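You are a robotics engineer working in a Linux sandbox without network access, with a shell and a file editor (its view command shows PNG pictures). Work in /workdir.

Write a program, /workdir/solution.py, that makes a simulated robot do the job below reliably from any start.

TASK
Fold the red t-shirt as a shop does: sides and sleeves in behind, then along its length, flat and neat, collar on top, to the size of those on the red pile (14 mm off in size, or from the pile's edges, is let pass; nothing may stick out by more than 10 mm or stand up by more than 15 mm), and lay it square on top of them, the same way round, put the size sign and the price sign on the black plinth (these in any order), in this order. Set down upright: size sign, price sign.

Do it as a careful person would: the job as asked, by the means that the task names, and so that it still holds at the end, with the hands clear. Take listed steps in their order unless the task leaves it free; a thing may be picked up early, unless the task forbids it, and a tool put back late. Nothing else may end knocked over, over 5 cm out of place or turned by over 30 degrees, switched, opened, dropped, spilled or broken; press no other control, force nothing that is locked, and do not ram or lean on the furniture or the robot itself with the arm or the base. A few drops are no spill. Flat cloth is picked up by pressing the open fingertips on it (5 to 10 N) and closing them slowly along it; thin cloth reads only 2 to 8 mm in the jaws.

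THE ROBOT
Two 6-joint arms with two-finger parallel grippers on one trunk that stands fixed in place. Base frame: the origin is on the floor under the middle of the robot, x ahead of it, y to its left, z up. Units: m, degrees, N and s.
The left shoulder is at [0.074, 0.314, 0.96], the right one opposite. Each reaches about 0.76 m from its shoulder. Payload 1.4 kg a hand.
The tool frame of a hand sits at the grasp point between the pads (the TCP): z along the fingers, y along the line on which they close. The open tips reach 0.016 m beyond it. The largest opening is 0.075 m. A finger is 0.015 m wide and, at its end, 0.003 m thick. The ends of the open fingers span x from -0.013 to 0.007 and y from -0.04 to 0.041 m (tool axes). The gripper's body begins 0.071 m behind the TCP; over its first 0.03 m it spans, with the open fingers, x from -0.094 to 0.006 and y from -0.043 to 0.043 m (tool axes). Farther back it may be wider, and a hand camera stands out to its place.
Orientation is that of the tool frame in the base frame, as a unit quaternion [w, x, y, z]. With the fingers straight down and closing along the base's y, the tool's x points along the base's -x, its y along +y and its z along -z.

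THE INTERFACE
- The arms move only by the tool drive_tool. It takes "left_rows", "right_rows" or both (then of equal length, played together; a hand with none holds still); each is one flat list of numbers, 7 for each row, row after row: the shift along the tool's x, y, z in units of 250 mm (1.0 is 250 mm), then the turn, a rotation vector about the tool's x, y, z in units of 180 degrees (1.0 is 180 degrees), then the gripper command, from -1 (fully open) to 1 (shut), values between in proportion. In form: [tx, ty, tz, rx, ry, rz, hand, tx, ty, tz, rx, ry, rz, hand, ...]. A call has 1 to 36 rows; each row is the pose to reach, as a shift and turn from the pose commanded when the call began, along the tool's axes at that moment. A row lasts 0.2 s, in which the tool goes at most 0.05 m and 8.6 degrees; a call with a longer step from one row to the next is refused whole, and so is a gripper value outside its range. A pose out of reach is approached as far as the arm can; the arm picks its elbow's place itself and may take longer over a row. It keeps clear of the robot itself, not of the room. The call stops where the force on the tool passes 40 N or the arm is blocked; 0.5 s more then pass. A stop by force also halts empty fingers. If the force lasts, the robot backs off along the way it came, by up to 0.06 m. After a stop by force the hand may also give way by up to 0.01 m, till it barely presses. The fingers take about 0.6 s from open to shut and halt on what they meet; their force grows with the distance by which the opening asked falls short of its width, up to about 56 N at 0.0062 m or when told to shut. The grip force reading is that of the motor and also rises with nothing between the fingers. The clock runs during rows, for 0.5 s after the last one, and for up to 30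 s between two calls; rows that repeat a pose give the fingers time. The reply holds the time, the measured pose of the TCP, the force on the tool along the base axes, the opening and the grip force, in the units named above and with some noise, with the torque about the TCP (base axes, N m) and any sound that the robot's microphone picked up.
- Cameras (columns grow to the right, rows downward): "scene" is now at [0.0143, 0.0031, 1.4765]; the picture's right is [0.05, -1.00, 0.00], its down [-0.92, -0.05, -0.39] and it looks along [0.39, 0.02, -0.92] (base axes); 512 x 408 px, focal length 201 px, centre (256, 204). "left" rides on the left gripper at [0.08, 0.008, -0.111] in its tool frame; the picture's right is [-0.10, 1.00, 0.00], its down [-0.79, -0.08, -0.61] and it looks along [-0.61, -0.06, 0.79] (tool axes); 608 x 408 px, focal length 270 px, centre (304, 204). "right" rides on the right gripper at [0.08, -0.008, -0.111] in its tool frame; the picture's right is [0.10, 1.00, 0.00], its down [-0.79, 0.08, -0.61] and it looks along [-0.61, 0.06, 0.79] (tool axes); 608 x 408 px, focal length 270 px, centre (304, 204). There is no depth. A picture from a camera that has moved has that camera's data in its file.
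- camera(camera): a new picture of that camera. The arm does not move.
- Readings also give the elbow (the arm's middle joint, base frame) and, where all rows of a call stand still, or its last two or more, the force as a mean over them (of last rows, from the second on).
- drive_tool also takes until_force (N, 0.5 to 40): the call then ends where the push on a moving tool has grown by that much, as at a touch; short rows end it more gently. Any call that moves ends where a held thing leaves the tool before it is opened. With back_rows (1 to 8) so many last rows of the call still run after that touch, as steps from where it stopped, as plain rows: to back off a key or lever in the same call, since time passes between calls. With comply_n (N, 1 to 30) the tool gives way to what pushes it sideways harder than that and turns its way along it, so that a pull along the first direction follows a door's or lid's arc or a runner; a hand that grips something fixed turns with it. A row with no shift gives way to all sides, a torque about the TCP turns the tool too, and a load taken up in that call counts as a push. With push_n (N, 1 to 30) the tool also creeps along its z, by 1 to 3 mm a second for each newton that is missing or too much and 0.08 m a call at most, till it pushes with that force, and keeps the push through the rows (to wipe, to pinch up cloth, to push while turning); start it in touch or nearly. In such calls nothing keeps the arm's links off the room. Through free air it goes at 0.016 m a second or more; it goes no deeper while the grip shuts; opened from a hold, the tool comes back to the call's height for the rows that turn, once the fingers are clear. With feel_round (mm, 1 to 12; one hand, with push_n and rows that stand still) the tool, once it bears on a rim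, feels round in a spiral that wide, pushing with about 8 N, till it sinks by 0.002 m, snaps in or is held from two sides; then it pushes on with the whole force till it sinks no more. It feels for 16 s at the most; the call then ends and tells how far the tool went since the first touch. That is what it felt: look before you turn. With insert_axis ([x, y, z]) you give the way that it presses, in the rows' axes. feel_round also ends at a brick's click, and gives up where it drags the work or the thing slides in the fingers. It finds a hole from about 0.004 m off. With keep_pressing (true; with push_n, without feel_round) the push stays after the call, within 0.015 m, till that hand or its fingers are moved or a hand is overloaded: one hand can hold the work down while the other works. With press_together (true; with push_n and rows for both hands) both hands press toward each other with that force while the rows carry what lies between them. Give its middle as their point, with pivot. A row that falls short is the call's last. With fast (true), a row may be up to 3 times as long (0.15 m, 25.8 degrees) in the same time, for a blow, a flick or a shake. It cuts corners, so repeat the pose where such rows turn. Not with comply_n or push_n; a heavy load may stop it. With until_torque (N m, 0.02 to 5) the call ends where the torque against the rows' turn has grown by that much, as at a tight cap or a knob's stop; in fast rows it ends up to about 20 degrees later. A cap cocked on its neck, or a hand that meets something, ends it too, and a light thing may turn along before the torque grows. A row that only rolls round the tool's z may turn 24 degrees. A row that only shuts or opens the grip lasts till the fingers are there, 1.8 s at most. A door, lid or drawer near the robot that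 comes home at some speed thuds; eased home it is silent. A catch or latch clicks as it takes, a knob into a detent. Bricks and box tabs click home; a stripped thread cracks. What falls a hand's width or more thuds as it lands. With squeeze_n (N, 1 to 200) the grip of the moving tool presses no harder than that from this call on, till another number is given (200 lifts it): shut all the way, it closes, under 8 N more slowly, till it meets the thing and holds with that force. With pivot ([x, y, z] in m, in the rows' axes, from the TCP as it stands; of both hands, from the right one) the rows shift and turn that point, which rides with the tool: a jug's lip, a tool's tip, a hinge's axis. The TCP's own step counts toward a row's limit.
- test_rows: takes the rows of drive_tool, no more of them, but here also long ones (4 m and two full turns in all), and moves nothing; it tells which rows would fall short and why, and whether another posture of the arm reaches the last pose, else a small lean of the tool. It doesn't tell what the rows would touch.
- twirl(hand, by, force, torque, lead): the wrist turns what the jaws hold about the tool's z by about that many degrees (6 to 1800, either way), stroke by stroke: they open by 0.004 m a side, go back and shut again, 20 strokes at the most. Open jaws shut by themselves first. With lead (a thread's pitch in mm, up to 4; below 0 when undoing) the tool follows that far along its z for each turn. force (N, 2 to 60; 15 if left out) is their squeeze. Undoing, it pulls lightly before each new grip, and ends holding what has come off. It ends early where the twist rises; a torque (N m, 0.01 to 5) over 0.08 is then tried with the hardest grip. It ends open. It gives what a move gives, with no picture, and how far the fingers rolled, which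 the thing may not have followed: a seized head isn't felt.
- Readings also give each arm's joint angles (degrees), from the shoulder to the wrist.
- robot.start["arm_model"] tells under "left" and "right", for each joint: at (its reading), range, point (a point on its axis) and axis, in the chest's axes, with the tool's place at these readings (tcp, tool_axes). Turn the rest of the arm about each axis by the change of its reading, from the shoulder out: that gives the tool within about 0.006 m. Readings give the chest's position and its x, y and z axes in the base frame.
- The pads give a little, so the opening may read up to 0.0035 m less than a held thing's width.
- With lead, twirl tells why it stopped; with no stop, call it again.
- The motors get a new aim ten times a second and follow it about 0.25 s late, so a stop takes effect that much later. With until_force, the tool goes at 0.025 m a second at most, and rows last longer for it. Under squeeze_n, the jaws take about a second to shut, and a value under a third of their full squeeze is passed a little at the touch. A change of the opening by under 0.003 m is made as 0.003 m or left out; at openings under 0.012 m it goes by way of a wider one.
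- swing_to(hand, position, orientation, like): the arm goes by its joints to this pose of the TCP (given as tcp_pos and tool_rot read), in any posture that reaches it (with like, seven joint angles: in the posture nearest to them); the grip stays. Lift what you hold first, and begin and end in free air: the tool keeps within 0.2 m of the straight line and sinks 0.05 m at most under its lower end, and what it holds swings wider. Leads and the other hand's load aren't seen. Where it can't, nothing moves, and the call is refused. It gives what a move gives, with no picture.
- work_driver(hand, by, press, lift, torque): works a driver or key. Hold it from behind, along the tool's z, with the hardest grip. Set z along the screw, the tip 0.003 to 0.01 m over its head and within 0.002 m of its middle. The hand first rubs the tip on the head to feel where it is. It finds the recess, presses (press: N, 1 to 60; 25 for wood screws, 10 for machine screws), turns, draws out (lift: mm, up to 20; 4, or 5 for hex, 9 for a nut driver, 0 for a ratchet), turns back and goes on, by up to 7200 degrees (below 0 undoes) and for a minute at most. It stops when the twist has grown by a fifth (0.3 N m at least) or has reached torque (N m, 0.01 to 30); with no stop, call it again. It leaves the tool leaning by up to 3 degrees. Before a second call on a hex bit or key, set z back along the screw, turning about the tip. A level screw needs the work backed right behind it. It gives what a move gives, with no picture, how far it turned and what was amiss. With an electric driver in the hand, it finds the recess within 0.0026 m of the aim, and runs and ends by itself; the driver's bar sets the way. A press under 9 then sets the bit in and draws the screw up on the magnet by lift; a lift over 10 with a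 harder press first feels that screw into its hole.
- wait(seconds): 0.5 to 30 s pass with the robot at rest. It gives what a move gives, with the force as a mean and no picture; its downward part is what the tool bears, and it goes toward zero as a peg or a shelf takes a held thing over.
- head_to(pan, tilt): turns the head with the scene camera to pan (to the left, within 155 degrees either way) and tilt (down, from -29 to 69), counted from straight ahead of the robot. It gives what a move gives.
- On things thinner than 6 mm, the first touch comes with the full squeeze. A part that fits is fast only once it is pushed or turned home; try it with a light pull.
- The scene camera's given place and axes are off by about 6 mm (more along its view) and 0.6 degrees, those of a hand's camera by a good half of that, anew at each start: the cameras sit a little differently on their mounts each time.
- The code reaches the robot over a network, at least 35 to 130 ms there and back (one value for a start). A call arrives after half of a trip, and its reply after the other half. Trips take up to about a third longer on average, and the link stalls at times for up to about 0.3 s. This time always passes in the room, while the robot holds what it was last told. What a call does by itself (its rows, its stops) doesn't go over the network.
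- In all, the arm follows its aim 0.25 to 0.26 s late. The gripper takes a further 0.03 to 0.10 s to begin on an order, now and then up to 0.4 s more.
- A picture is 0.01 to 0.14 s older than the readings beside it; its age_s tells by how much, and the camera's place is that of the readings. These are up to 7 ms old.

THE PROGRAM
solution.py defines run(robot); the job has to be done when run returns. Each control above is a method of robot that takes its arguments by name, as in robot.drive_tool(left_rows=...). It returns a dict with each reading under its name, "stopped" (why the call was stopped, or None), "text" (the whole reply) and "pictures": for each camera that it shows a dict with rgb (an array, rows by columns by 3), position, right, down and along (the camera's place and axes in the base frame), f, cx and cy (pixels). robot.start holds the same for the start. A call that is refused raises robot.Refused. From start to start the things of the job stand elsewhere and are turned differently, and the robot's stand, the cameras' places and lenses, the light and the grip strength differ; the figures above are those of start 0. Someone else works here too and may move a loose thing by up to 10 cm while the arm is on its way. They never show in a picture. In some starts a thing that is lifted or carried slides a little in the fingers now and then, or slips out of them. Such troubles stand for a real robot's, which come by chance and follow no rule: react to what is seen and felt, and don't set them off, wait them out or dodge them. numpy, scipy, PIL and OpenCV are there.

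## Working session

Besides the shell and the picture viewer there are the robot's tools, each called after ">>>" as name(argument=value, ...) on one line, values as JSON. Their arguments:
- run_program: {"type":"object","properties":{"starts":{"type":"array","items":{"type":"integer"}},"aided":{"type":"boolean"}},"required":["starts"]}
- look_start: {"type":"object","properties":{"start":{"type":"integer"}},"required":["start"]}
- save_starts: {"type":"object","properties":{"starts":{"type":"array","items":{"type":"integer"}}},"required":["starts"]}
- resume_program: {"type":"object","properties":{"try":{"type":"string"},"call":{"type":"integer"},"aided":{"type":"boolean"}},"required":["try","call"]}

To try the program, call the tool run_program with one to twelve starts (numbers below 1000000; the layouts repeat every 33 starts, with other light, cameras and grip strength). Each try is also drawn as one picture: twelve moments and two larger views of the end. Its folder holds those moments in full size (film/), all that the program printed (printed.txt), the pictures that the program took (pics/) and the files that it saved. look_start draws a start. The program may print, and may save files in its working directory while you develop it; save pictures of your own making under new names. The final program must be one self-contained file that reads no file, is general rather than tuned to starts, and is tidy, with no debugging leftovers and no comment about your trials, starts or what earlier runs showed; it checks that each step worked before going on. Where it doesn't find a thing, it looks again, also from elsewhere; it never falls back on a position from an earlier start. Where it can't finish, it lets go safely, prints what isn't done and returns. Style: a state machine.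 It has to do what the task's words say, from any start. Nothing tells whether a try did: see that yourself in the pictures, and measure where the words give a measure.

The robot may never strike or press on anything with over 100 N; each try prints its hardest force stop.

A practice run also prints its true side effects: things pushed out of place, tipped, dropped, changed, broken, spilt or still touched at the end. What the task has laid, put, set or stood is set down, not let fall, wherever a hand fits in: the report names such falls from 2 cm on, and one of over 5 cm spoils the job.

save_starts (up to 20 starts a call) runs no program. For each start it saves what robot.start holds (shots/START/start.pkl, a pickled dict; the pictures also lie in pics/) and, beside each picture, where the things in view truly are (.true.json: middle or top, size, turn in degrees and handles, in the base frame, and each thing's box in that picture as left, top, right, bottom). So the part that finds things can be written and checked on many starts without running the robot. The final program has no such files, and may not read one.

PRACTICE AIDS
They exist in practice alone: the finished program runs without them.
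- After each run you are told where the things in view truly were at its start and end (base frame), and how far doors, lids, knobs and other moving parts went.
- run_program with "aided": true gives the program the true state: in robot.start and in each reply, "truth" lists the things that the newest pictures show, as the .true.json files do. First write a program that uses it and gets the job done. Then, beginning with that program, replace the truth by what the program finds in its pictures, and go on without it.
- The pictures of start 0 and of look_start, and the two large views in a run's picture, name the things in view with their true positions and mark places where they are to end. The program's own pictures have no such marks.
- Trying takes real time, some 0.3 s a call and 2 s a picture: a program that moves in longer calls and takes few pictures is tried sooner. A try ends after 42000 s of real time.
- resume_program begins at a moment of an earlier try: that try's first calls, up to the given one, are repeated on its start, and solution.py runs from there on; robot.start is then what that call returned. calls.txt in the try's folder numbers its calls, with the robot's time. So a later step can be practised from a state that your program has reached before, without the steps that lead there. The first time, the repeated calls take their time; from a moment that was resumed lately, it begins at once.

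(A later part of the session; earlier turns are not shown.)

```bash
cd /workdir; cat src/b_view.py src/b_view2.py src/c_cal.py
```

```text
# ---------------------------------------------------------------- pictures

class View:
    """A picture and the pose of its camera."""

    def __init__(self, picture):
        self.rgb = np.ascontiguousarray(picture["rgb"])
        self.origin = np.array(picture["position"], float)
        axes = np.column_stack([picture["right"], picture["down"], picture["along"]])
        self.axes = Rotation.from_matrix(axes).as_matrix()
        self.focal = picture["f"]
        self.centre = vec(picture["cx"], picture["cy"]) - 0.5

    def corrected(self, mount, error=np.zeros(6), about=np.zeros(3)):
        """The view with its carrier moved by `error` about a point, and the camera moved by `mount` on it."""
        view = object.__new__(View)
        view.__dict__.update(self.__dict__)
        twist = exp_turn(error[3:])
        axes = twist @ self.axes
        view.origin = about + error[:3] + twist @ (self.origin - about) + axes @ mount[:3]
        view.axes = axes @ exp_turn(mount[3:])
        return view

    def project(self, points):
        local = (points - self.origin) @ self.axes
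        return self.centre + self.focal * local[..., :2] / np.maximum(local[..., 2:], 1e-6)

    def rays(self, pixels):
        plane = (np.asarray(pixels, float) - self.centre) / self.focal
        return np.concatenate([plane, np.ones_like(plane[..., :1])], -1) @ self.axes.T

    def lift(self, pixels, height):
        """The points at `height` over the table that the pixels show."""
        rays = self.rays(pixels)
        return self.origin + rays * (TABLE + height - self.origin[2]) / np.minimum(rays[..., 2:], -1e-3)

    def pixels(self):
        return np.moveaxis(np.indices(self.rgb.shape[:2])[::-1], 0, -1)

    def ground(self, height):
        return self.lift(self.pixels(), height)

    def sample(self, image, points):
        pixels = self.project(points).astype(np.float32)
        return cv2.remap(image, pixels[..., 0], pixels[..., 1], cv2.INTER_LINEAR)

    def redness(self):
        rgb = self.rgb.astype(np.float32)
        return (rgb[..., 0] - rgb[..., 1]) / (rgb[..., 0] + rgb[..., 1] + 10)

    def red_mask(self):
        """Red cloth; the yellow sign is told from it by its lack of blue."""
        rgb = cv2.GaussianBlur(self.rgb, (0, 0), 0.7).astype(np.float32)
        red, green, blue = np.moveaxis(rgb, -1, 0)
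        return ((red - green) / (red + green + 10) > 0.25) & (green - blue < red - green)

    def cloth_edges(self):
        """The border between red cloth and the bare table, to a fraction of a pixel."""
        redness, mask = self.redness(), self.red_mask()
        contours = cv2.findContours(mask.astype(np.uint8), cv2.RETR_EXTERNAL, cv2.CHAIN_APPROX_NONE)[0]
        pixels = np.vstack([np.zeros((0, 2), int)] + [c[:, 0] for c in contours if len(c) > 60])
        smooth = cv2.GaussianBlur(redness, (0, 0), 1.2)
        inward = np.column_stack([cv2.Sobel(smooth, cv2.CV_32F, *d)[pixels[:, 1], pixels[:, 0]]
                                  for d in ((1, 0), (0, 1))])
        inward /= np.linalg.norm(inward, axis=1, keepdims=True) + 1e-9
        line = (pixels[:, None] + np.arange(-5, 5.1, 0.25)[:, None] * inward[:, None]).T[::-1]
        profile = ndimage.map_coordinates(redness, line, order=1, cval=np.nan)
        bright = ndimage.map_coordinates(self.rgb[..., 0].astype(np.float32), line, order=1)
        low, high = profile[:6].mean(0), profile[-6:].mean(0)
        shift = 5.125 - 0.25 * np.clip((profile - low) / (high - low + 1e-6), 0, 1).sum(0)
        good = (high - low > 0.2) & (np.abs(shift) < 2.5) & (bright[:6].mean(0) > 0.8 * bright[-6:].mean(0))
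        return (pixels + shift[:, None] * inward)[good]


def table_grid(step, height, xs=(0.1, 0.9), ys=(-0.8, 0.8)):
    x, y = np.meshgrid(np.arange(*xs, step), np.arange(*ys, step), indexing="ij")
    return np.stack([x, y, np.full_like(x, TABLE + height)], -1)


# Half the outline of the open t-shirt, from the middle of the hem to the middle of the collar.
HALF_SHIRT = np.array([(0, 134.6), (205.6, 133.8), (191, 170), (265, 214), (275, 200), (296.3, 162), (318.3, 114.5),
                       (344.4, 54.5), (354.5, 45.7), (345.8, 29.5), (342, 16)]) / 1000
SHIRT = np.vstack([HALF_SHIRT, [(0.341, 0)], HALF_SHIRT[::-1] * (1, -1)])
CLOTH = 0.002  # height of the flat shirt's edge


def off_cuffs(local):
    return (np.abs(local[:, 1]) < 0.165) | (local[:, 0] > 0.264)


def fit_outline(points, frame, polygon, keep=None, scales=(0.01, 0.005, 0.002, 0.002)):
    """Moves `frame` till its polygon lies on the points; also gives how many of them lie on it."""
    for scale in np.repeat(scales, 3):
        local = frame.local(points)
        offset, normal, distance = polygon_offsets(local, polygon)
        weight = (distance < 5 * scale) / (1 + (offset / scale) ** 2) * (keep(local) if keep else 1)
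        rows = np.column_stack([normal, normal[:, 1] * local[:, 0] - normal[:, 0] * local[:, 1]])
        step = np.linalg.solve(rows.T @ (rows * weight[:, None]) + np.diag([0.1, 0.1, 0.001]),
                               rows.T @ (weight * offset))
        frame = frame.moved(step[0], step[1], np.degrees(step[2]))
    return frame, int((distance < 0.004).sum())


def match_outline(view, mask, polygon, height, yaws):
    """Where on the table the polygon covers the mask best, and how well."""
    step = 0.005
    middle = (polygon.min(0) + polygon.max(0)) / 2
    half = int(np.linalg.norm(polygon - middle, axis=1).max() / step) + 6
    grid = table_grid(step, height, xs=(0.0, 1.0))
    seen = view.sample(mask.astype(np.float32), grid)
    best = (0.0, None)
    for yaw in yaws:
        inside = np.zeros((2 * half + 1,) * 2, np.uint8)
        corners = Frame((0, 0), yaw).world(polygon - middle) / step + half
        cv2.fillPoly(inside, [np.round(corners[:, ::-1]).astype(np.int32)], 1)
        kernel = 2.0 * inside - cv2.dilate(inside, np.ones((7, 7)))
        score = cv2.filter2D(seen, -1, kernel.astype(np.float32) / inside.sum(), borderType=cv2.BORDER_CONSTANT)
        if score.max() > best[0]:
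            best = (score.max(), Frame(grid[np.unravel_index(score.argmax(), score.shape)], yaw).moved(*-middle))
    return best


def find_open_shirt(view):
    """The frame of the open shirt: origin in the middle of the hem, heading to the collar."""
    score, frame = match_outline(view, view.red_mask(), SHIRT, CLOTH, range(-45, 46, 3))
    if score < 0.75:
        raise Failed("no open red t-shirt in view")
    return fit_outline(view.lift(view.cloth_edges(), CLOTH), frame, SHIRT, off_cuffs)[0]


# A shop-folded shirt: its size, and its outline around its middle.
WIDTH, LENGTH = 0.163, 0.178
HALF_FOLDED = np.array([(-85, 55), (-76, 68), (-30, 76), (40, 77), (62, 74), (73, 57), (83, 41), (75, 22)]) / 1000
FOLDED = np.vstack([HALF_FOLDED, HALF_FOLDED[::-1] * (1, -1)])
PILE_TOP = 0.04


def red_blobs(view):
    """Masks of the red things on the table that are about as large as a folded shirt."""
    labels, count = ndimage.label(ndimage.binary_fill_holes(view.red_mask()))
    seen = view.sample(labels.astype(np.float32), table_grid(0.005, 0.02))
    return [labels == k for k in range(1, count + 1) if 0.6 < (seen == k).sum() * 0.005**2 / (WIDTH * LENGTH) < 1.7]


def block_edges(view, frame, polygon, top):
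    """The border of a rounded block; on the sides that face the camera it is the foot, on the others the top."""
    pixels = view.cloth_edges()
    local = frame.local(view.lift(pixels, top / 2))
    _, normals, distance = polygon_offsets(local, polygon)
    facing = ((frame.local(view.origin) - local) * normals).sum(1) > 0
    return view.lift(pixels, np.where(facing, 0.008, top - 0.008)[:, None])[distance < 0.03]


def find_block(view, polygon, top, near=None):
    """The frame of a folded shirt or a pile of them: the one nearest to `near`, and heading about as that does."""
    yaws = range(-48, 49, 3) if near is None else near.yaw + np.arange(-42, 43, 3)
    found = [match_outline(view, blob, polygon * 1.05, top / 2, yaws) for blob in red_blobs(view)]
    found = [(score, frame) for score, frame in found if score > 0.75]
    if not found:
        raise Failed("no folded red t-shirt in view")
    frame = max(found, key=lambda f: f[0] if near is None else -np.linalg.norm(f[1].origin - near.origin))[1]
    for _ in range(2):
        frame = fit_outline(block_edges(view, frame, polygon, top), frame, polygon, scales=(0.008, 0.004))[0]
    return frame


SIGN_SIZE = vec(0.052, 0.026, 0.042)
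SIGN_NAMES = ("size sign", "price sign")  # the white one and the yellow one
CORNERS = np.array([(-1, 1), (1, 1), (1, -1), (-1, -1)])
PLINTH, PLINTH_TOP = CORNERS * (0.035, 0.092), 0.015


def tints(view):
    """How blue, how warm and how light each pixel is, next to the wood of the table."""
    rgb = cv2.GaussianBlur(view.rgb.astype(np.float32), (0, 0), 0.6) + 4
    x, y, _ = np.moveaxis(view.ground(0), -1, 0)
    wood = (np.abs(x - 0.55) < 0.22) & (np.abs(y) < 0.55) & ~view.red_mask()
    if wood.sum() < 2000:
        raise Failed("the table is not in view")
    wood &= rgb[..., 1] > 0.6 * np.percentile(rgb[wood, 1], 90)
    return [tint / np.median(tint[wood]) for tint in (rgb[..., 2] / rgb[..., 1], rgb[..., 0] / rgb[..., 1], rgb[..., 1])]


def inside(points, polygon):
    """How deep the points lie within a convex polygon whose corners run clockwise."""
    sides = np.roll(polygon, -1, 0) - polygon
    normals = sides[:, ::-1] * (1, -1) / np.linalg.norm(sides, axis=1, keepdims=True)
    return (points[..., :2] @ normals.T - (polygon * normals).sum(1)).min(-1)


def hull(points):
    return points[spatial.ConvexHull(points).vertices[::-1]]


def find_table(view):
    """The outline of the table top, a little inside its edges."""
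    blue, warm, light = tints(view)
    wood = (np.abs(blue - 1) < 0.07) & (np.abs(warm - 1) < 0.05) & (light > 0.5)
    labels, count = ndimage.label(ndimage.binary_opening(wood, np.ones((5, 5))))
    if not count:
        raise Failed("the table is not in view")
    return hull(view.ground(0)[ndimage.binary_erosion(labels == np.bincount(labels[labels > 0]).argmax()), :2])


def find_plinth(view, table):
    dark = (tints(view)[2] < 0.45) & ~view.red_mask() & (inside(view.ground(0), table) > 0)
    score, frame = match_outline(view, dark, PLINTH, PLINTH_TOP / 2, range(-30, 31, 3))
    if score < 0.6:
        raise Failed("the black plinth is not in view")
    return frame


def find_sign(view, table, name, base=0.0):
    """The frame of a sign that stands upright `base` over the table: origin in its middle, heading along it."""
    blue, _, light = tints(view)
    white = name == SIGN_NAMES[0]
    if white:
        cloth = ndimage.binary_dilation(ndimage.binary_fill_holes(view.red_mask()))
        strength = np.clip((blue - 1.03) / 0.11, 0, 1) * np.clip((light - 0.45) / 0.2, 0, 1) * ~cloth
    else:
        strength = np.clip((0.9 - blue) / 0.3, 0, 1)
    top = view.ground(base + SIGN_SIZE[2])
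    labels, _ = ndimage.label(ndimage.binary_opening(strength > 0.6, np.ones((3, 3))) & (inside(top, table) > 0))

    def drawn(pose, pixels):
        frame = Frame(pose[:2], pose[2] * 1000)
        faces = [view.project(np.array([frame.at(*corner, base + z) for corner in CORNERS * SIGN_SIZE[:2] / 2]))
                 for z in (0, SIGN_SIZE[2])]
        whole, lid = (np.clip(0.5 + inside(pixels, hull(p)) / 2, 0, 1) for p in (np.vstack(faces), faces[1]))
        return 0.4 * whole + 0.6 * lid if white else whole

    best = (0.3, None)
    for label, box in enumerate(ndimage.find_objects(labels), 1):
        blob = top[labels == label, :2]
        if not 0.025 < np.ptp(blob, axis=0).max() < 0.12:
            continue
        margin = (box[0].stop - box[0].start + box[1].stop - box[1].start) // 5 + 2
        window = tuple(slice(max(s.start - margin, 0), s.stop + margin) for s in box)
        pixels, seen = view.pixels()[window], strength[window]
        for yaw in (0, 0.06, 0.12):
            fit = optimize.least_squares(lambda pose: (drawn(pose, pixels) - seen).ravel(), np.r_[blob.mean(0), yaw],
                                         x_scale=0.01, max_nfev=20)
            misfit = 2 * fit.cost / (drawn(fit.x, pixels) ** 2).sum().clip(1)
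            if misfit < best[0]:
                best = (misfit, Frame(fit.x[:2], wrap(fit.x[2] * 1000, 180)))
    if best[1] is None:
        raise Failed(f"the {name} is not in view, or not upright")
    best[1].misfit = best[0]
    return best[1]

# ---------------------------------------------------------------- calibration

ARM_MEAN = np.r_[0, -0.02, 0.005, 0, 0, 0, 0.014, 0.004, 0.008, 0.003, 0, 0, 0]
ARM_SPREAD = np.r_[0.012, 0.012, 0.012, 0.04, 0.04, 0.06, 0.006, 0.005, 0.005, 0.003, 0.003, 0.003, 0.006]
MOUNT_SPREAD = np.r_[0.004, 0.004, 0.006, 0.006, 0.006, 0.006]
HAND_CAMERA = vec(0.08, 0, -0.111)
FINGER_ENDS = np.array([(0.006, -0.039, 0.0155), (0.006, 0.039, 0.0155)])


def mount_model(view, about):
    """How a camera's shift and turn on its mount move the view, as a shift of `about` and a turn."""
    return np.block([[view.axes, np.cross(view.axes.T, about - view.origin).T], [np.zeros((3, 3)), view.axes]])


def survey_poses(hand, shirt, count):
    """Poses from which the hand's camera sees the shirt, chosen to show the arm's errors best."""
    rng = np.random.default_rng(0)
    candidates = []
    for _ in range(1500):
        rot = attitude(rng.uniform(-130, 130), rng.uniform(-15, 45), rng.uniform(-30, 30))
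        aim = shirt.at(rng.uniform(0.08, 0.22), rng.uniform(-0.06, 0.06))
        pos = aim - rot @ (vec(-0.35, 0, 0.94) * rng.uniform(0.2, 0.34) + HAND_CAMERA)
        posture = Posture(hand, pos, rot)
        if posture.reachable(0.02) and pos[2] > TABLE + 0.12 and min(pos[0], posture.cuff[0]) > 0.24:
            candidates.append((posture, posture.error_model() / vec(2, 2, 2, 8, 8, 8)[:, None] * 1000))
    if len(candidates) < count:
        raise Failed(f"the {hand} hand can't get a view of the t-shirt")
    known, chosen = np.diag(ARM_SPREAD**-2), []
    for _ in range(count):
        gains = [np.linalg.slogdet(known + model.T @ model)[1] for _, model in candidates]
        posture, model = candidates.pop(int(np.argmax(gains)))
        known += model.T @ model
        chosen.append(posture)
    return sorted(chosen, key=lambda posture: posture.joints[5] * -SIGN[hand])


def find_finger_ends(views, expected):
    """The pixels of the open fingers' ends: the top of what stays dark in all the views."""
    still = np.percentile([view.rgb.max(-1) for view in views], 85, axis=0)
    found = []
    for column, row in np.round(expected).astype(int):
        patch = still[row - 30:row + 40, column - 25:column + 26]
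        labels, _ = ndimage.label(patch < (patch.min() + np.median(patch[:10])) / 2)
        rows, columns = np.nonzero(labels == np.bincount(labels[labels > 0]).argmax())
        found.append((column - 25 + columns[rows <= rows.min() + 1].mean(), row - 30 + rows.min() - 0.5))
    return np.array(found)


class Calibration:
    """Where hands and cameras truly are, given the readings."""

    def __init__(self):
        self.arm = {hand: ARM_MEAN.copy() for hand in HANDS}
        self.mount = {camera: np.zeros(6) for camera in HANDS + ("scene",)}

    def error(self, hand, pos, rot):
        return Posture(hand, pos, rot).error_model() @ self.arm[hand]

    def to_true(self, hand, pos, rot):
        error = self.error(hand, pos, rot)
        return pos + error[:3], exp_turn(error[3:]) @ rot

    def to_read(self, hand, pos, rot):
        read = pos, rot
        for _ in range(3):
            error = self.error(hand, *read)
            read = pos - error[:3], exp_turn(-error[3:]) @ rot
        return read

    def view(self, camera, view, pose):
        if camera == "scene":
            return view.corrected(self.mount[camera])
        return view.corrected(self.mount[camera], self.error(camera, *pose), pose[0])

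    def fit(self, shots, shirt):
        """Adjusts all errors till every shot (camera, view, pose) shows the open shirt in one place.

        Gives the shirt's frame and the share of each shot's edge points that fit.
        """
        blocks = [self.arm["left"], self.mount["left"], self.arm["right"], self.mount["right"], self.mount["scene"]]
        columns = {"left": np.arange(19), "right": np.arange(19, 38), "scene": np.arange(38, 44)}
        mean = np.r_[ARM_MEAN, np.zeros(6), ARM_MEAN, np.zeros(12)]
        spread = np.r_[ARM_SPREAD, MOUNT_SPREAD, ARM_SPREAD, MOUNT_SPREAD, 0.015, 0.015, 0.02, 0.012, 0.012, 0.012]
        edges = [view.cloth_edges() for _, view, _ in shots]
        edges = [e[::len(e) // 250 + 1] for e in edges]
        fingers = {}
        for hand in HANDS:
            own = [shot for shot in shots if shot[0] == hand]
            _, view, (pos, rot) = own[0]
            ends = pos + FINGER_ENDS @ rot.T
            fingers[hand] = view, ends, find_finger_ends([shot[1] for shot in own], view.project(ends))

        for scale in (20, 15, 10, 6, 4, 2, 1.5, 1, 0.7, 0.7, 0.7, 0.7):
            normal = np.diag(np.r_[spread**-2, 1, 1, 1])
            pull = np.r_[(mean - np.concatenate(blocks)) / spread**2, 0, 0, 0]
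            shares = []
            for (camera, raw, pose), pixels in zip(shots, edges):
                view = self.view(camera, raw, pose)
                points = view.lift(pixels, CLOTH)
                local = shirt.local(points)
                offset, outward, distance = polygon_offsets(local, SHIRT)
                rays = points - view.origin
                slope = outward @ shirt.axes[:, :2].T
                slope[:, 2] = -(slope * rays).sum(1) / rays[:, 2]
                about = view.origin if pose is None else pose[0]
                model = mount_model(view, about)
                if pose is not None:
                    model = np.hstack([Posture(camera, *pose).error_model(), model])
                rows = np.zeros((len(points), 47))
                rows[:, columns[camera]] = np.hstack([slope, np.cross(points - about, slope)]) @ model
                rows[:, 44:] = np.column_stack([-outward, outward[:, 0] * local[:, 1] - outward[:, 1] * local[:, 0]])
                per_metre = view.focal / (rays @ view.axes[:, 2]) / np.linalg.norm(slope, axis=1)
                near = (distance < 0.04) & off_cuffs(local)
                weight = 0.1 * near * per_metre**2 / (1 + (offset * per_metre / scale) ** 2)
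                normal += rows.T @ (rows * weight[:, None])
                pull -= rows.T @ (weight * offset)
                shares.append((distance < 0.004).sum() / max(near.sum(), 30))
            for hand, (raw, ends, pixels) in fingers.items():
                miss = (raw.corrected(self.mount[hand]).project(ends) - pixels).ravel()
                rows = np.zeros((4, 47))
                for k, nudge in enumerate(np.eye(6) * 1e-4):
                    nudged = (raw.corrected(self.mount[hand] + nudge).project(ends) - pixels).ravel()
                    rows[:, columns[hand][13 + k]] = (nudged - miss) / 1e-4
                weight = 1 / (1 + (np.abs(miss).max() / (3 * scale + 3)) ** 2)
                normal += weight * rows.T @ rows
                pull -= weight * rows.T @ miss
            step = np.linalg.solve(normal, pull)
            for block, change in zip(blocks, np.split(step, (13, 19, 32, 38, 44))):
                block += change
            shirt = shirt.moved(step[44], step[45], np.degrees(step[46]))
        return shirt, np.array(shares)
```

```bash
cd /workdir; for f in dev/h11.py dev/h12.py dev/h15.py dev/h16.py dev/e8.py dev/e15.py; do echo "#### $f"; cat $f; done
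```

```text
#### dev/h11.py
HALF_PACKAGE=np.array([(-89,78),(0,80),(72,78),(86,45),(80,20)])/1000
PACKAGE=np.vstack([HALF_PACKAGE,HALF_PACKAGE[::-1]*(1,-1)])
def between(a,b,s): return Frame(a.origin+(b.origin-a.origin)*s,a.yaw+(b.yaw-a.yaw)*s)
def drag(arms,hand,frames,heading,height,above,speed=0.08,opening=FULL_OPEN):
    """heading: of the hand relative to the frames"""
    path=[between(a,b,s) for a,b in zip(frames,frames[1:]) for s in np.linspace(0,1,int(max(np.linalg.norm(a.origin-b.origin)/0.02,abs(a.yaw-b.yaw)/7))+2)[1:]]
    tilt=max(least_tilt(hand,f.at(0,0,height),f.yaw+heading,0.02) for f in frames[:1]+path); log('drag tilt',tilt)
    f=frames[0]; rot=attitude(f.yaw+heading,tilt)
    arms.travel(hand,f.at(0,0,above+0.05),lean_to_reach(hand,f.at(0,0,above+0.05),rot,slack=0.02),opening)
    arms.move(hand,f.at(0,0,above+0.005),rot,speed=0.08); arms.move(hand,f.at(0,0,height),rot,speed=0.04)
    arms.follow({hand:[(f.at(0,0,height),attitude(f.yaw+heading,tilt)) for f in path]},speed=speed)
    arms.rise([hand],above+0.06)

#### dev/h12.py
def slide_on(arms,pk,pile,lift=0.075,opening=0.03,ug=0.0,zrel=0.018,over=0.0,sweep=0.02):
    log('SLIDE',{k:v for k,v in locals().items() if isinstance(v,(float,int,str,tuple))})
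    h='right'
    v=arms.look('scene'); l=pk.local(block_edges(v,pk,PACKAGE,0.022))
    side=np.median(l[(l[:,1]<-0.05)&(np.abs(l[:,0]-ug)<0.02),1]); log('side',side)
    e=pk.at(ug,side); tilt=least_tilt(h,e+0.05*UP,pk.yaw,0.02); rot=attitude(pk.yaw,tilt)
    if not pinch(arms,{h:(e,rot[:,1],rot)},opening): raise Failed('pinch')
    snap(arms,h,'grip')
    g=pk.local(arms.tip(h)[0]); log('g',g)
    def pose(F,v,z):
        t=F.at(g[0],v,z); return t,attitude(F.yaw,max(tilt,least_tilt(h,t,F.yaw,0.02)))
    a=pk; b=pile.moved(0,WIDTH+0.03)
    arms.follow({h:[pose(between(a,b,s),g[1],0.015+(lift-0.015)*s**2) for s in np.linspace(0,1,7)[1:]]},speed=0.06)
    snap(arms,h,'lifted'); snap(arms,'left','lifted')
    arms.follow({h:[pose(pile,0.04,lift)]},speed=0.06); snap(arms,h,'half'); snap(arms,'left','half')
    arms.follow({h:[pose(pile,0.0,lift),pose(pile,g[1]+0.02,PILE_TOP+zrel+0.004),pose(pile,g[1]-over,PILE_TOP+zrel)]},speed=0.06); snap(arms,h,'laid'); snap(arms,'left','laid')
    arms.shift({h:-pile.axes[:,1]*0.013},opening=0.03,speed=0.02)
    smooth_out(arms,(h,),-pile.axes[:,1],PILE_TOP+sweep,0.04)
    snap(arms,h,'free'); arms.park(h); snap(arms,'left','free'); snap(arms,'scene','final')

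#### dev/h15.py
def find_strip(arms,guess):
    v=arms.look('scene'); P=strip_outline(WIDTH)
    m=view_blob(v,guess.at(0.18,0)); sc,f=match_outline(v,m,P,FOLD_EDGE,guess.yaw+np.arange(-45,46,3))
    f,n=fit_outline(v.lift(v.cloth_edges(),FOLD_EDGE),f,P); log('strip',fr(f),n,sc); return f
def view_blob(v,p):
    labels,_=ndimage.label(v.red_mask()); c,r=np.round(v.project(p)).astype(int); return labels==labels[r,c]
def shoulder_point(local,s,vg):
    p=local*(1,s); p=p[(p[:,0]>0.27)&(p[:,0]<0.38)&(p[:,1]>0.046)&(p[:,1]<0.074)]
    d=p@vec(-1,1)/2**.5; n=p@vec(1,1)/2**.5; sl,off=stats.siegelslopes(n,d)
    ang=45-np.degrees(np.arctan(sl))  # bearing of the outward normal
    t=vec(-1+sl,1+sl); p0=off*vec(1,1)/2**.5; e=p0+t*(vg-p0[1])/t[1]
    return e,ang
def shoulder_fold(arms,strip,vg=0.06,top=0.05,zend=0.03,sweep=0.027,spread=0.004,m=0.1725,depth=0.008,speed=0.12,opening=0.034,h1=95,inset=0.002,short=0.012,stroke=0.035):
    log('SH',{k:v for k,v in locals().items() if isinstance(v,(float,int,str,tuple))})
    v=arms.look('scene'); local=strip.local(v.lift(v.cloth_edges(),FOLD_EDGE)); grips={}; h0={}; tilt={}
    for h in HANDS:
        s=SIGN[h]; e,ang=shoulder_point(local,s,vg); log(h,e,ang); h0[h]=90-np.clip(ang,25,42)
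        edge=strip.at(e[0],s*e[1]); yaw=strip.yaw-s*h0[h]
        tilt[h]=max(30,least_tilt(h,edge+0.04*UP,yaw,0.018)); rot=attitude(yaw,tilt[h]); inward=-s*rot[:,1]
        grips[h]=(edge+inward*inset-turn('z',yaw)[:,0]*0.004,inward,rot)
    ok=pinch(arms,grips,opening,depth)
    snap(arms,'right','sh')
    if not ok: raise Failed('shoulder pinch')
    g={h:strip.local(arms.tip(h)[0]) for h in HANDS}; log(' g',g,tilt); u0=np.mean([g[h][0] for h in HANDS])
    R=u0-m; paths={h:[] for h in HANDS}
    for sh in np.linspace(0,1,17)[1:]:
        over=(1-np.cos(np.pi*sh))/2; z=np.interp(over,(0,0.03,0.12,0.85,1),(0,0.6*top,top,top,zend))
        for h in HANDS:
            s=SIGN[h]; goal=2*m-g[h][0]+short
            tip=strip.at(g[h][0]+(goal-g[h][0])*over,g[h][1]+s*spread*min(1,3*sh),z)
            paths[h].append((tip,lean_to_reach(h,tip,attitude(strip.yaw-(h0[h]+(h1-h0[h])*over)*s,tilt[h]+(32-tilt[h])*over),slack=0.016)))
    for a,b in ((0,6),(6,10),(10,16)):
        arms.follow({h:paths[h][a:b] for h in HANDS},speed=speed); snap(arms,'left','at%d'%b)
    snap(arms,'scene','end')
    smooth_out(arms,HANDS,-strip.axes[:,0],sweep,stroke)
    for h in HANDS: arms.park(h)
    return strip.moved(0.08,0,180)
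#### dev/h16.py
def flip2(arms,E,half,L,vg=0.056,top=0.14,over=0.0,pull=0.25,speed=0.22,tilt=33,opening=0.03,zend=0.018,spread=0.003,depth=0.007,fast=0,shape=1.0,sweep=0.024):
    """E: origin in the middle of the pinched edge, heading into the package (away from the robot)"""
    log('FLIP2',{k:v for k,v in locals().items() if isinstance(v,(float,int,str,tuple))})
    rots={h:attitude(E.yaw-90*SIGN[h],tilt) for h in HANDS}; ahead=E.axes[:,0]
    ok=pinch(arms,{h:(E.at(0,vg*SIGN[h]),ahead,rots[h]) for h in HANDS},opening,depth)
    snap(arms,'right','grip')
    if not ok: raise Failed('pinch')
    g={h:E.local(arms.tip(h)[0]) for h in HANDS}; log(' g',g); u0=np.mean([g[h][0] for h in HANDS])
    back=max(E.at(u0,0)[0]-pull,0)
    arms.follow({h:[(E.at(u0-min(back,0.02),g[h][1],0.012),rots[h]),(E.at(u0-back,g[h][1],0.02),rots[h])] for h in HANDS},speed=0.08)
    E=E.moved(-back,0); span=2*(L-u0)+over; paths={h:[] for h in HANDS}
    n=fast or 12
    for sh in np.linspace(0,1,n+1)[1:]:
        ov,up=(1-np.cos(np.pi*sh))/2,np.sin(np.pi*sh)**shape if sh<1 else 0
        for h in HANDS:
            t=E.at(u0+span*ov,g[h][1]+SIGN[h]*spread*min(1,3*sh),top*up+0.02*(1-sh)*(1-up)+zend*sh*(1-up))
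            paths[h].append((t,lean_to_reach(h,t,rots[h],slack=0.016)))
    if fast: arms.play({h:[(*arms.calibration.to_read(h,t-r@TIP,r),0) for t,r in p+p[-1:]] for h,p in paths.items()},fast=True)
    else: arms.follow(paths,speed=speed)
    snap(arms,'right','laid'); snap(arms,'scene','laid')
    arms.shift({h:ahead*0.013 for h in HANDS},opening=0.03,speed=0.02)
    smooth_out(arms,HANDS,ahead,sweep,0.03)
    for h in HANDS: arms.park(h)
    return E.moved(u0+span-0.07,0,180)
def fold_edge(arms,pk):
    v=arms.look('scene'); l=pk.local(block_edges(v,pk,PACKAGE,0.022))
    m=(l[:,0]<-0.06)&(np.abs(l[:,1])<0.06); sl,off,sc=fit_line(l[m,1],l[m,0]); log('fold edge',sl,off,sc)
    return pk.moved(off,0,-np.degrees(sl))
def overhead(arms,hand,point,dist=0.27):
    """camera above the point"""
    best=None
    for yaw in range(-120,121,15):
      for tilt in range(-10,30,5):
        rot=attitude(yaw,tilt); ray=rot@unit(vec(-0.45,0,0.9)); cam=point-ray*dist; pos=cam-rot@HAND_CAMERA
        P=Posture(hand,pos,rot)
        if P.reachable(0.022) and np.all(np.abs(P.joints)<(135,107,163,79,70,108)) and (best is None or ray[2]<best[0]): best=(ray[2],pos+rot@TIP,rot)
    arms.travel(hand,best[1],best[2],FULL_OPEN)
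def measure(arms,F,name,z=0.0,hand='left'):
    overhead(arms,hand,F.at(0,0,z))
    v=snap(arms,hand,name+'top'); l=F.local(v.lift(v.cloth_edges(),z+0.01)); l=l[np.abs(l).max(1)<0.15]
    if len(l)>5:
        (cx,cy),(a,b),ang=cv2.minAreaRect((l*1000).astype(np.float32)); log('MEAS',name,fr(F),round(cx),round(cy),round(a),round(b),round(ang,1))
    t=F.at(0,0,z+0.11)+vec(0,0.13*SIGN[hand],0); arms.travel(hand,t,lean_to_reach(hand,t,attitude(-90*SIGN[hand],40)),FULL_OPEN); snap(arms,hand,name+'side'); arms.park(hand)
    snap(arms,'scene',name)
#### dev/e8.py

def find_strip(arms,guess,keep=None):
    v=arms.look('scene'); pts=v.lift(v.cloth_edges(),FOLD_EDGE)
    f,n=fit_outline(pts,guess,strip_outline(WIDTH),keep); log('strip',fr(f),n,len(pts)); return f,v

def overview(arms,F,name,u=0.17,hand='left',z=0.16):
    s=SIGN[hand]; tip=F.at(u-0.02,0.03*s,z); rot=attitude(F.yaw-25*s,least_tilt(hand,tip,F.yaw-25*s)+2)
    arms.travel(hand,tip,rot,FULL_OPEN); snap(arms,hand,name)

def fold_length(arms,strip,arc=0.6,pull=0.22,zpull=0.02,vg=0.055,tilt=35,zend=0.03,sweep=0.02,speed=0.12,spread=0.0,short=0.03):
    log('LEN',{k:v for k,v in locals().items() if isinstance(v,(float,int,str,tuple))})
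    ahead=strip.axes[:,0]
    rots={h:attitude(strip.yaw-90*SIGN[h],tilt) for h in HANDS}
    if not pinch(arms,{h:(strip.at(0,vg*SIGN[h]),ahead,rots[h]) for h in HANDS}): raise Failed('hem pinch')
    snap(arms,'right','hem')
    g={h:strip.local(arms.tip(h)[0]) for h in HANDS}; log(' g',g); u0=np.mean([g[h][0] for h in HANDS])
    back=max(strip.at(u0,0)[0]-pull,0)
    arms.follow({h:[(strip.at(u0-min(back,0.02),g[h][1],0.012),rots[h]),(strip.at(u0-back,g[h][1],zpull),rots[h])] for h in HANDS},speed=0.08)
    strip=strip.moved(-back,0)
    snap(arms,'scene','pulled')
    uf=0.178; R=uf-u0; goal=uf+R-short; paths={h:[] for h in HANDS}
    for sh in np.linspace(0,1,17)[1:]:
        over,up=(1-np.cos(np.pi*sh))/2,np.sin(np.pi*sh)
        for h in HANDS:
            tip=strip.at(u0+(goal-u0)*over,g[h][1]+SIGN[h]*spread*min(1,3*sh),arc*R*up+zpull*(1-sh)+zend*sh)
            paths[h].append((tip,lean_to_reach(h,tip,rots[h],slack=0.016)))
    arms.follow(paths,speed=speed); snap(arms,'left','end')
    for _ in range(3):
        v=arms.look('scene'); l=strip.local(v.lift(v.cloth_edges(),0.008))
        m=(np.abs(l[:,1])<0.06)&(np.abs(l[:,0]-0.16)<0.06)
        sl,off,sc=fit_line(l[m,1],l[m,0]); log('   fold at %.1f slope %.3f scatter %.1f'%(off*1000,sl,sc*1000))
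        step=np.clip(1.7*(0.172-off),0,0.04)
        if step<0.003: break
        arms.shift({h:ahead*step for h in HANDS},speed=0.05)
    smooth_out(arms,HANDS,ahead,sweep,0.05)
    for h in HANDS: arms.park(h)
    profile(arms,strip,'folded')
    return strip

def find_package(arms,strip):
    v=arms.look('scene'); l=strip.local(v.lift(v.cloth_edges(),0.008))
    m=(np.abs(l[:,1])<0.06)&(np.abs(l[:,0]-0.16)<0.06); sl,off,sc=fit_line(l[m,1],l[m,0])
    L=side_line(l,1,(0.2,0.3)); Rr=side_line(l,-1,(0.2,0.3)); mid=(L[1]+L[0]*0.22-Rr[1]-Rr[0]*0.22)/2
    log('package fold %.1f slope %.3f mid %.1f'%(off*1000,sl,mid*1000))
    return strip.moved(off,mid,-np.degrees(sl))

def transfer(arms,pk,pile,lean=0,opening=0.05,lean2=0,hang=0.19,zrel=0.055,speed=0.1,out=0.004):
    log('TR',{k:v for k,v in locals().items() if isinstance(v,(float,int,str,tuple))})
    h='right'; ahead=pk.axes[:,0]
    def att(yaw,flip,lean): return turn('z',yaw)@turn('y',-lean)@attitude(-90 if flip else 90)
    rot=att(pk.yaw,0,lean); y=-rot[:,1]  # toward the inner/upper finger
    low=pk.at(-out,0); mid=low+y*opening/2
    arms.travel(h,mid+0.05*UP-0.01*ahead,rot,opening)
    arms.move(h,mid+0.008*UP-0.01*ahead*(lean>0),rot,speed=0.08); arms.move(h,mid-0.006*UP-0.01*ahead*(lean>0),rot,speed=0.03)
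    snap(arms,h,'set')
    reach=opening*np.cos(np.radians(lean))
    poses=[(low+ahead*reach*min(1.2*s,1)+y*opening/2*(1-s)-0.006*UP,opening*(1-s)) for s in (0.12,0.24,0.36,0.48,0.6,0.72,0.85,1,1)]
    arms.play({h:[(*arms.calibration.to_read(h,t-rot@TIP,rot),w) for t,w in poses]})
    snap(arms,h,'grip'); snap(arms,'left','grip')
    tip=arms.target(h)[0]; g=pk.local(tip)[0]
    path=[(pk.at(g+0.05*(1-np.cos(a)),0,hang*np.sin(a)),att(pk.yaw,0,lean*(1-np.sin(a)))) for a in np.linspace(0,np.pi/2,7)[1:]]
    arms.follow({h:[(t,lean_to_reach(h,t,r,r[:,0],60)) for t,r in path]},speed=speed)
    snap(arms,'left','hang'); snap(arms,'scene','hang')
    near=pile.moved(-LENGTH/2,0)
    a=arms.target(h)[0]; b=near.at(0.11,0,0.04+hang); path=[]
    a2=vec(0.38,-0.12,TABLE+0.04+hang); a3=vec(0.42,-0.25,a2[2]); r=att(pk.yaw,0,0)
    for s in (0.25,0.5,0.75,1):
        t=a+(a2-a)*s; path.append((t,lean_to_reach(h,t,r,r[:,0],60)))
    for s in np.linspace(0,1,9)[1:]:
        t=a2+(a3-a2)*s; r=attitude(pk.yaw+90+(pile.yaw-90-pk.yaw-90)*s)
        path.append((t,lean_to_reach(h,t,r)))
    for s in (0.33,0.66,1):
        t=a3+(b-a3)*s; path.append((t,lean_to_reach(h,t,r,r[:,0])))
    arms.follow({h:path},speed=0.12)
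    tip=vec(0.42,0.0,TABLE+0.12); arms.travel('left',tip,attitude(-70,40))
    snap(arms,'left','over'); snap(arms,'scene','over')
    path=[]
    for s in np.linspace(0,1,9)[1:]:
        t=near.at(0.11+(0.02-0.11)*s**1.3,0,0.04+hang+(zrel-0.04-hang)*np.sin(s*np.pi/2))
        r=att(pile.yaw,1,lean2*s); path.append((t,lean_to_reach(h,t,r,r[:,0])))
    arms.follow({h:path[:4]},speed=0.08); snap(arms,'left','lay')
    arms.follow({h:path[4:]},speed=0.08); snap(arms,'left','laid'); snap(arms,'scene','laid')
    arms.grip([h],0.04,2); snap(arms,'left','open')
    arms.shift({h:-0.03*pile.axes[:,0]+0.02*UP},speed=0.05); arms.rise([h],0.14)
    snap(arms,'left','free')
    overview(arms,pile,'onpile',0.0,h,0.19); arms.park(h); arms.park('left'); snap(arms,'scene','final')

VAR=[dict(),dict(arc=0.4),dict(arc=0.85),dict(vg=0.065),dict(vg=0.045,tilt=38),dict(tilt=28,vg=0.06),
     dict(spread=0.005),dict(sweep=0.014),dict(zend=0.02,sweep=0.016),dict(speed=0.22),dict(vg=0.07,tilt=25),dict(arc=0.6,short=0.02)]
TR=[dict(),dict(lean=30,lean2=30),dict(lean=45,lean2=45,opening=0.06),dict(opening=0.04),dict(lean=30,lean2=0,opening=0.06),dict(opening=0.065,lean2=30)]
def run(robot):
    k=number()//33
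    arms,shirt=calibrate(robot)
    try:
        pile=truth_frames(arms,shirt)
        if k<3: overview(arms,pile,'pile',0.0,'right',0.19); arms.park('right')
        for hand,w,sw in (('left',WIDTH/2+0.1346,0.013),('right',WIDTH,0.016)):
            shirt=fold_side(arms,shirt,hand,w,sweep=sw); arms.park(hand); profile(arms,shirt,hand+'done')
        strip,v=find_strip(arms,shirt)
        strip=fold_length(arms,strip,**VAR[k%12])
        pk=find_package(arms,strip)
        overview(arms,strip,'folded',0.26)
        tip=vec(0.40,0.21,TABLE+0.12); arms.travel('left',tip,attitude(-90,35)); snap(arms,'left','side')
        transfer(arms,pk,pile,**TR[k%6])
    except Exception as e:
        import traceback; log(traceback.format_exc())
#### dev/e15.py
def run(robot):
    k=counter()
    arms=resumed(robot,'013_start229')
    try:
        strip=Frame((0.2726,0.0171),0.6)
        pk=shoulder_fold(arms,strip,**[dict(top=0.055),dict(top=0.055,opening=0.045,inset=0.004),dict(top=0.04,opening=0.04)][k])
        measure(arms,pk,'folded')
        if k==0: measure(arms,Frame((0.531,-0.300),-5.3),'pile',0.015,'right')
    except Exception as e:
        import traceback; log(traceback.format_exc())
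```

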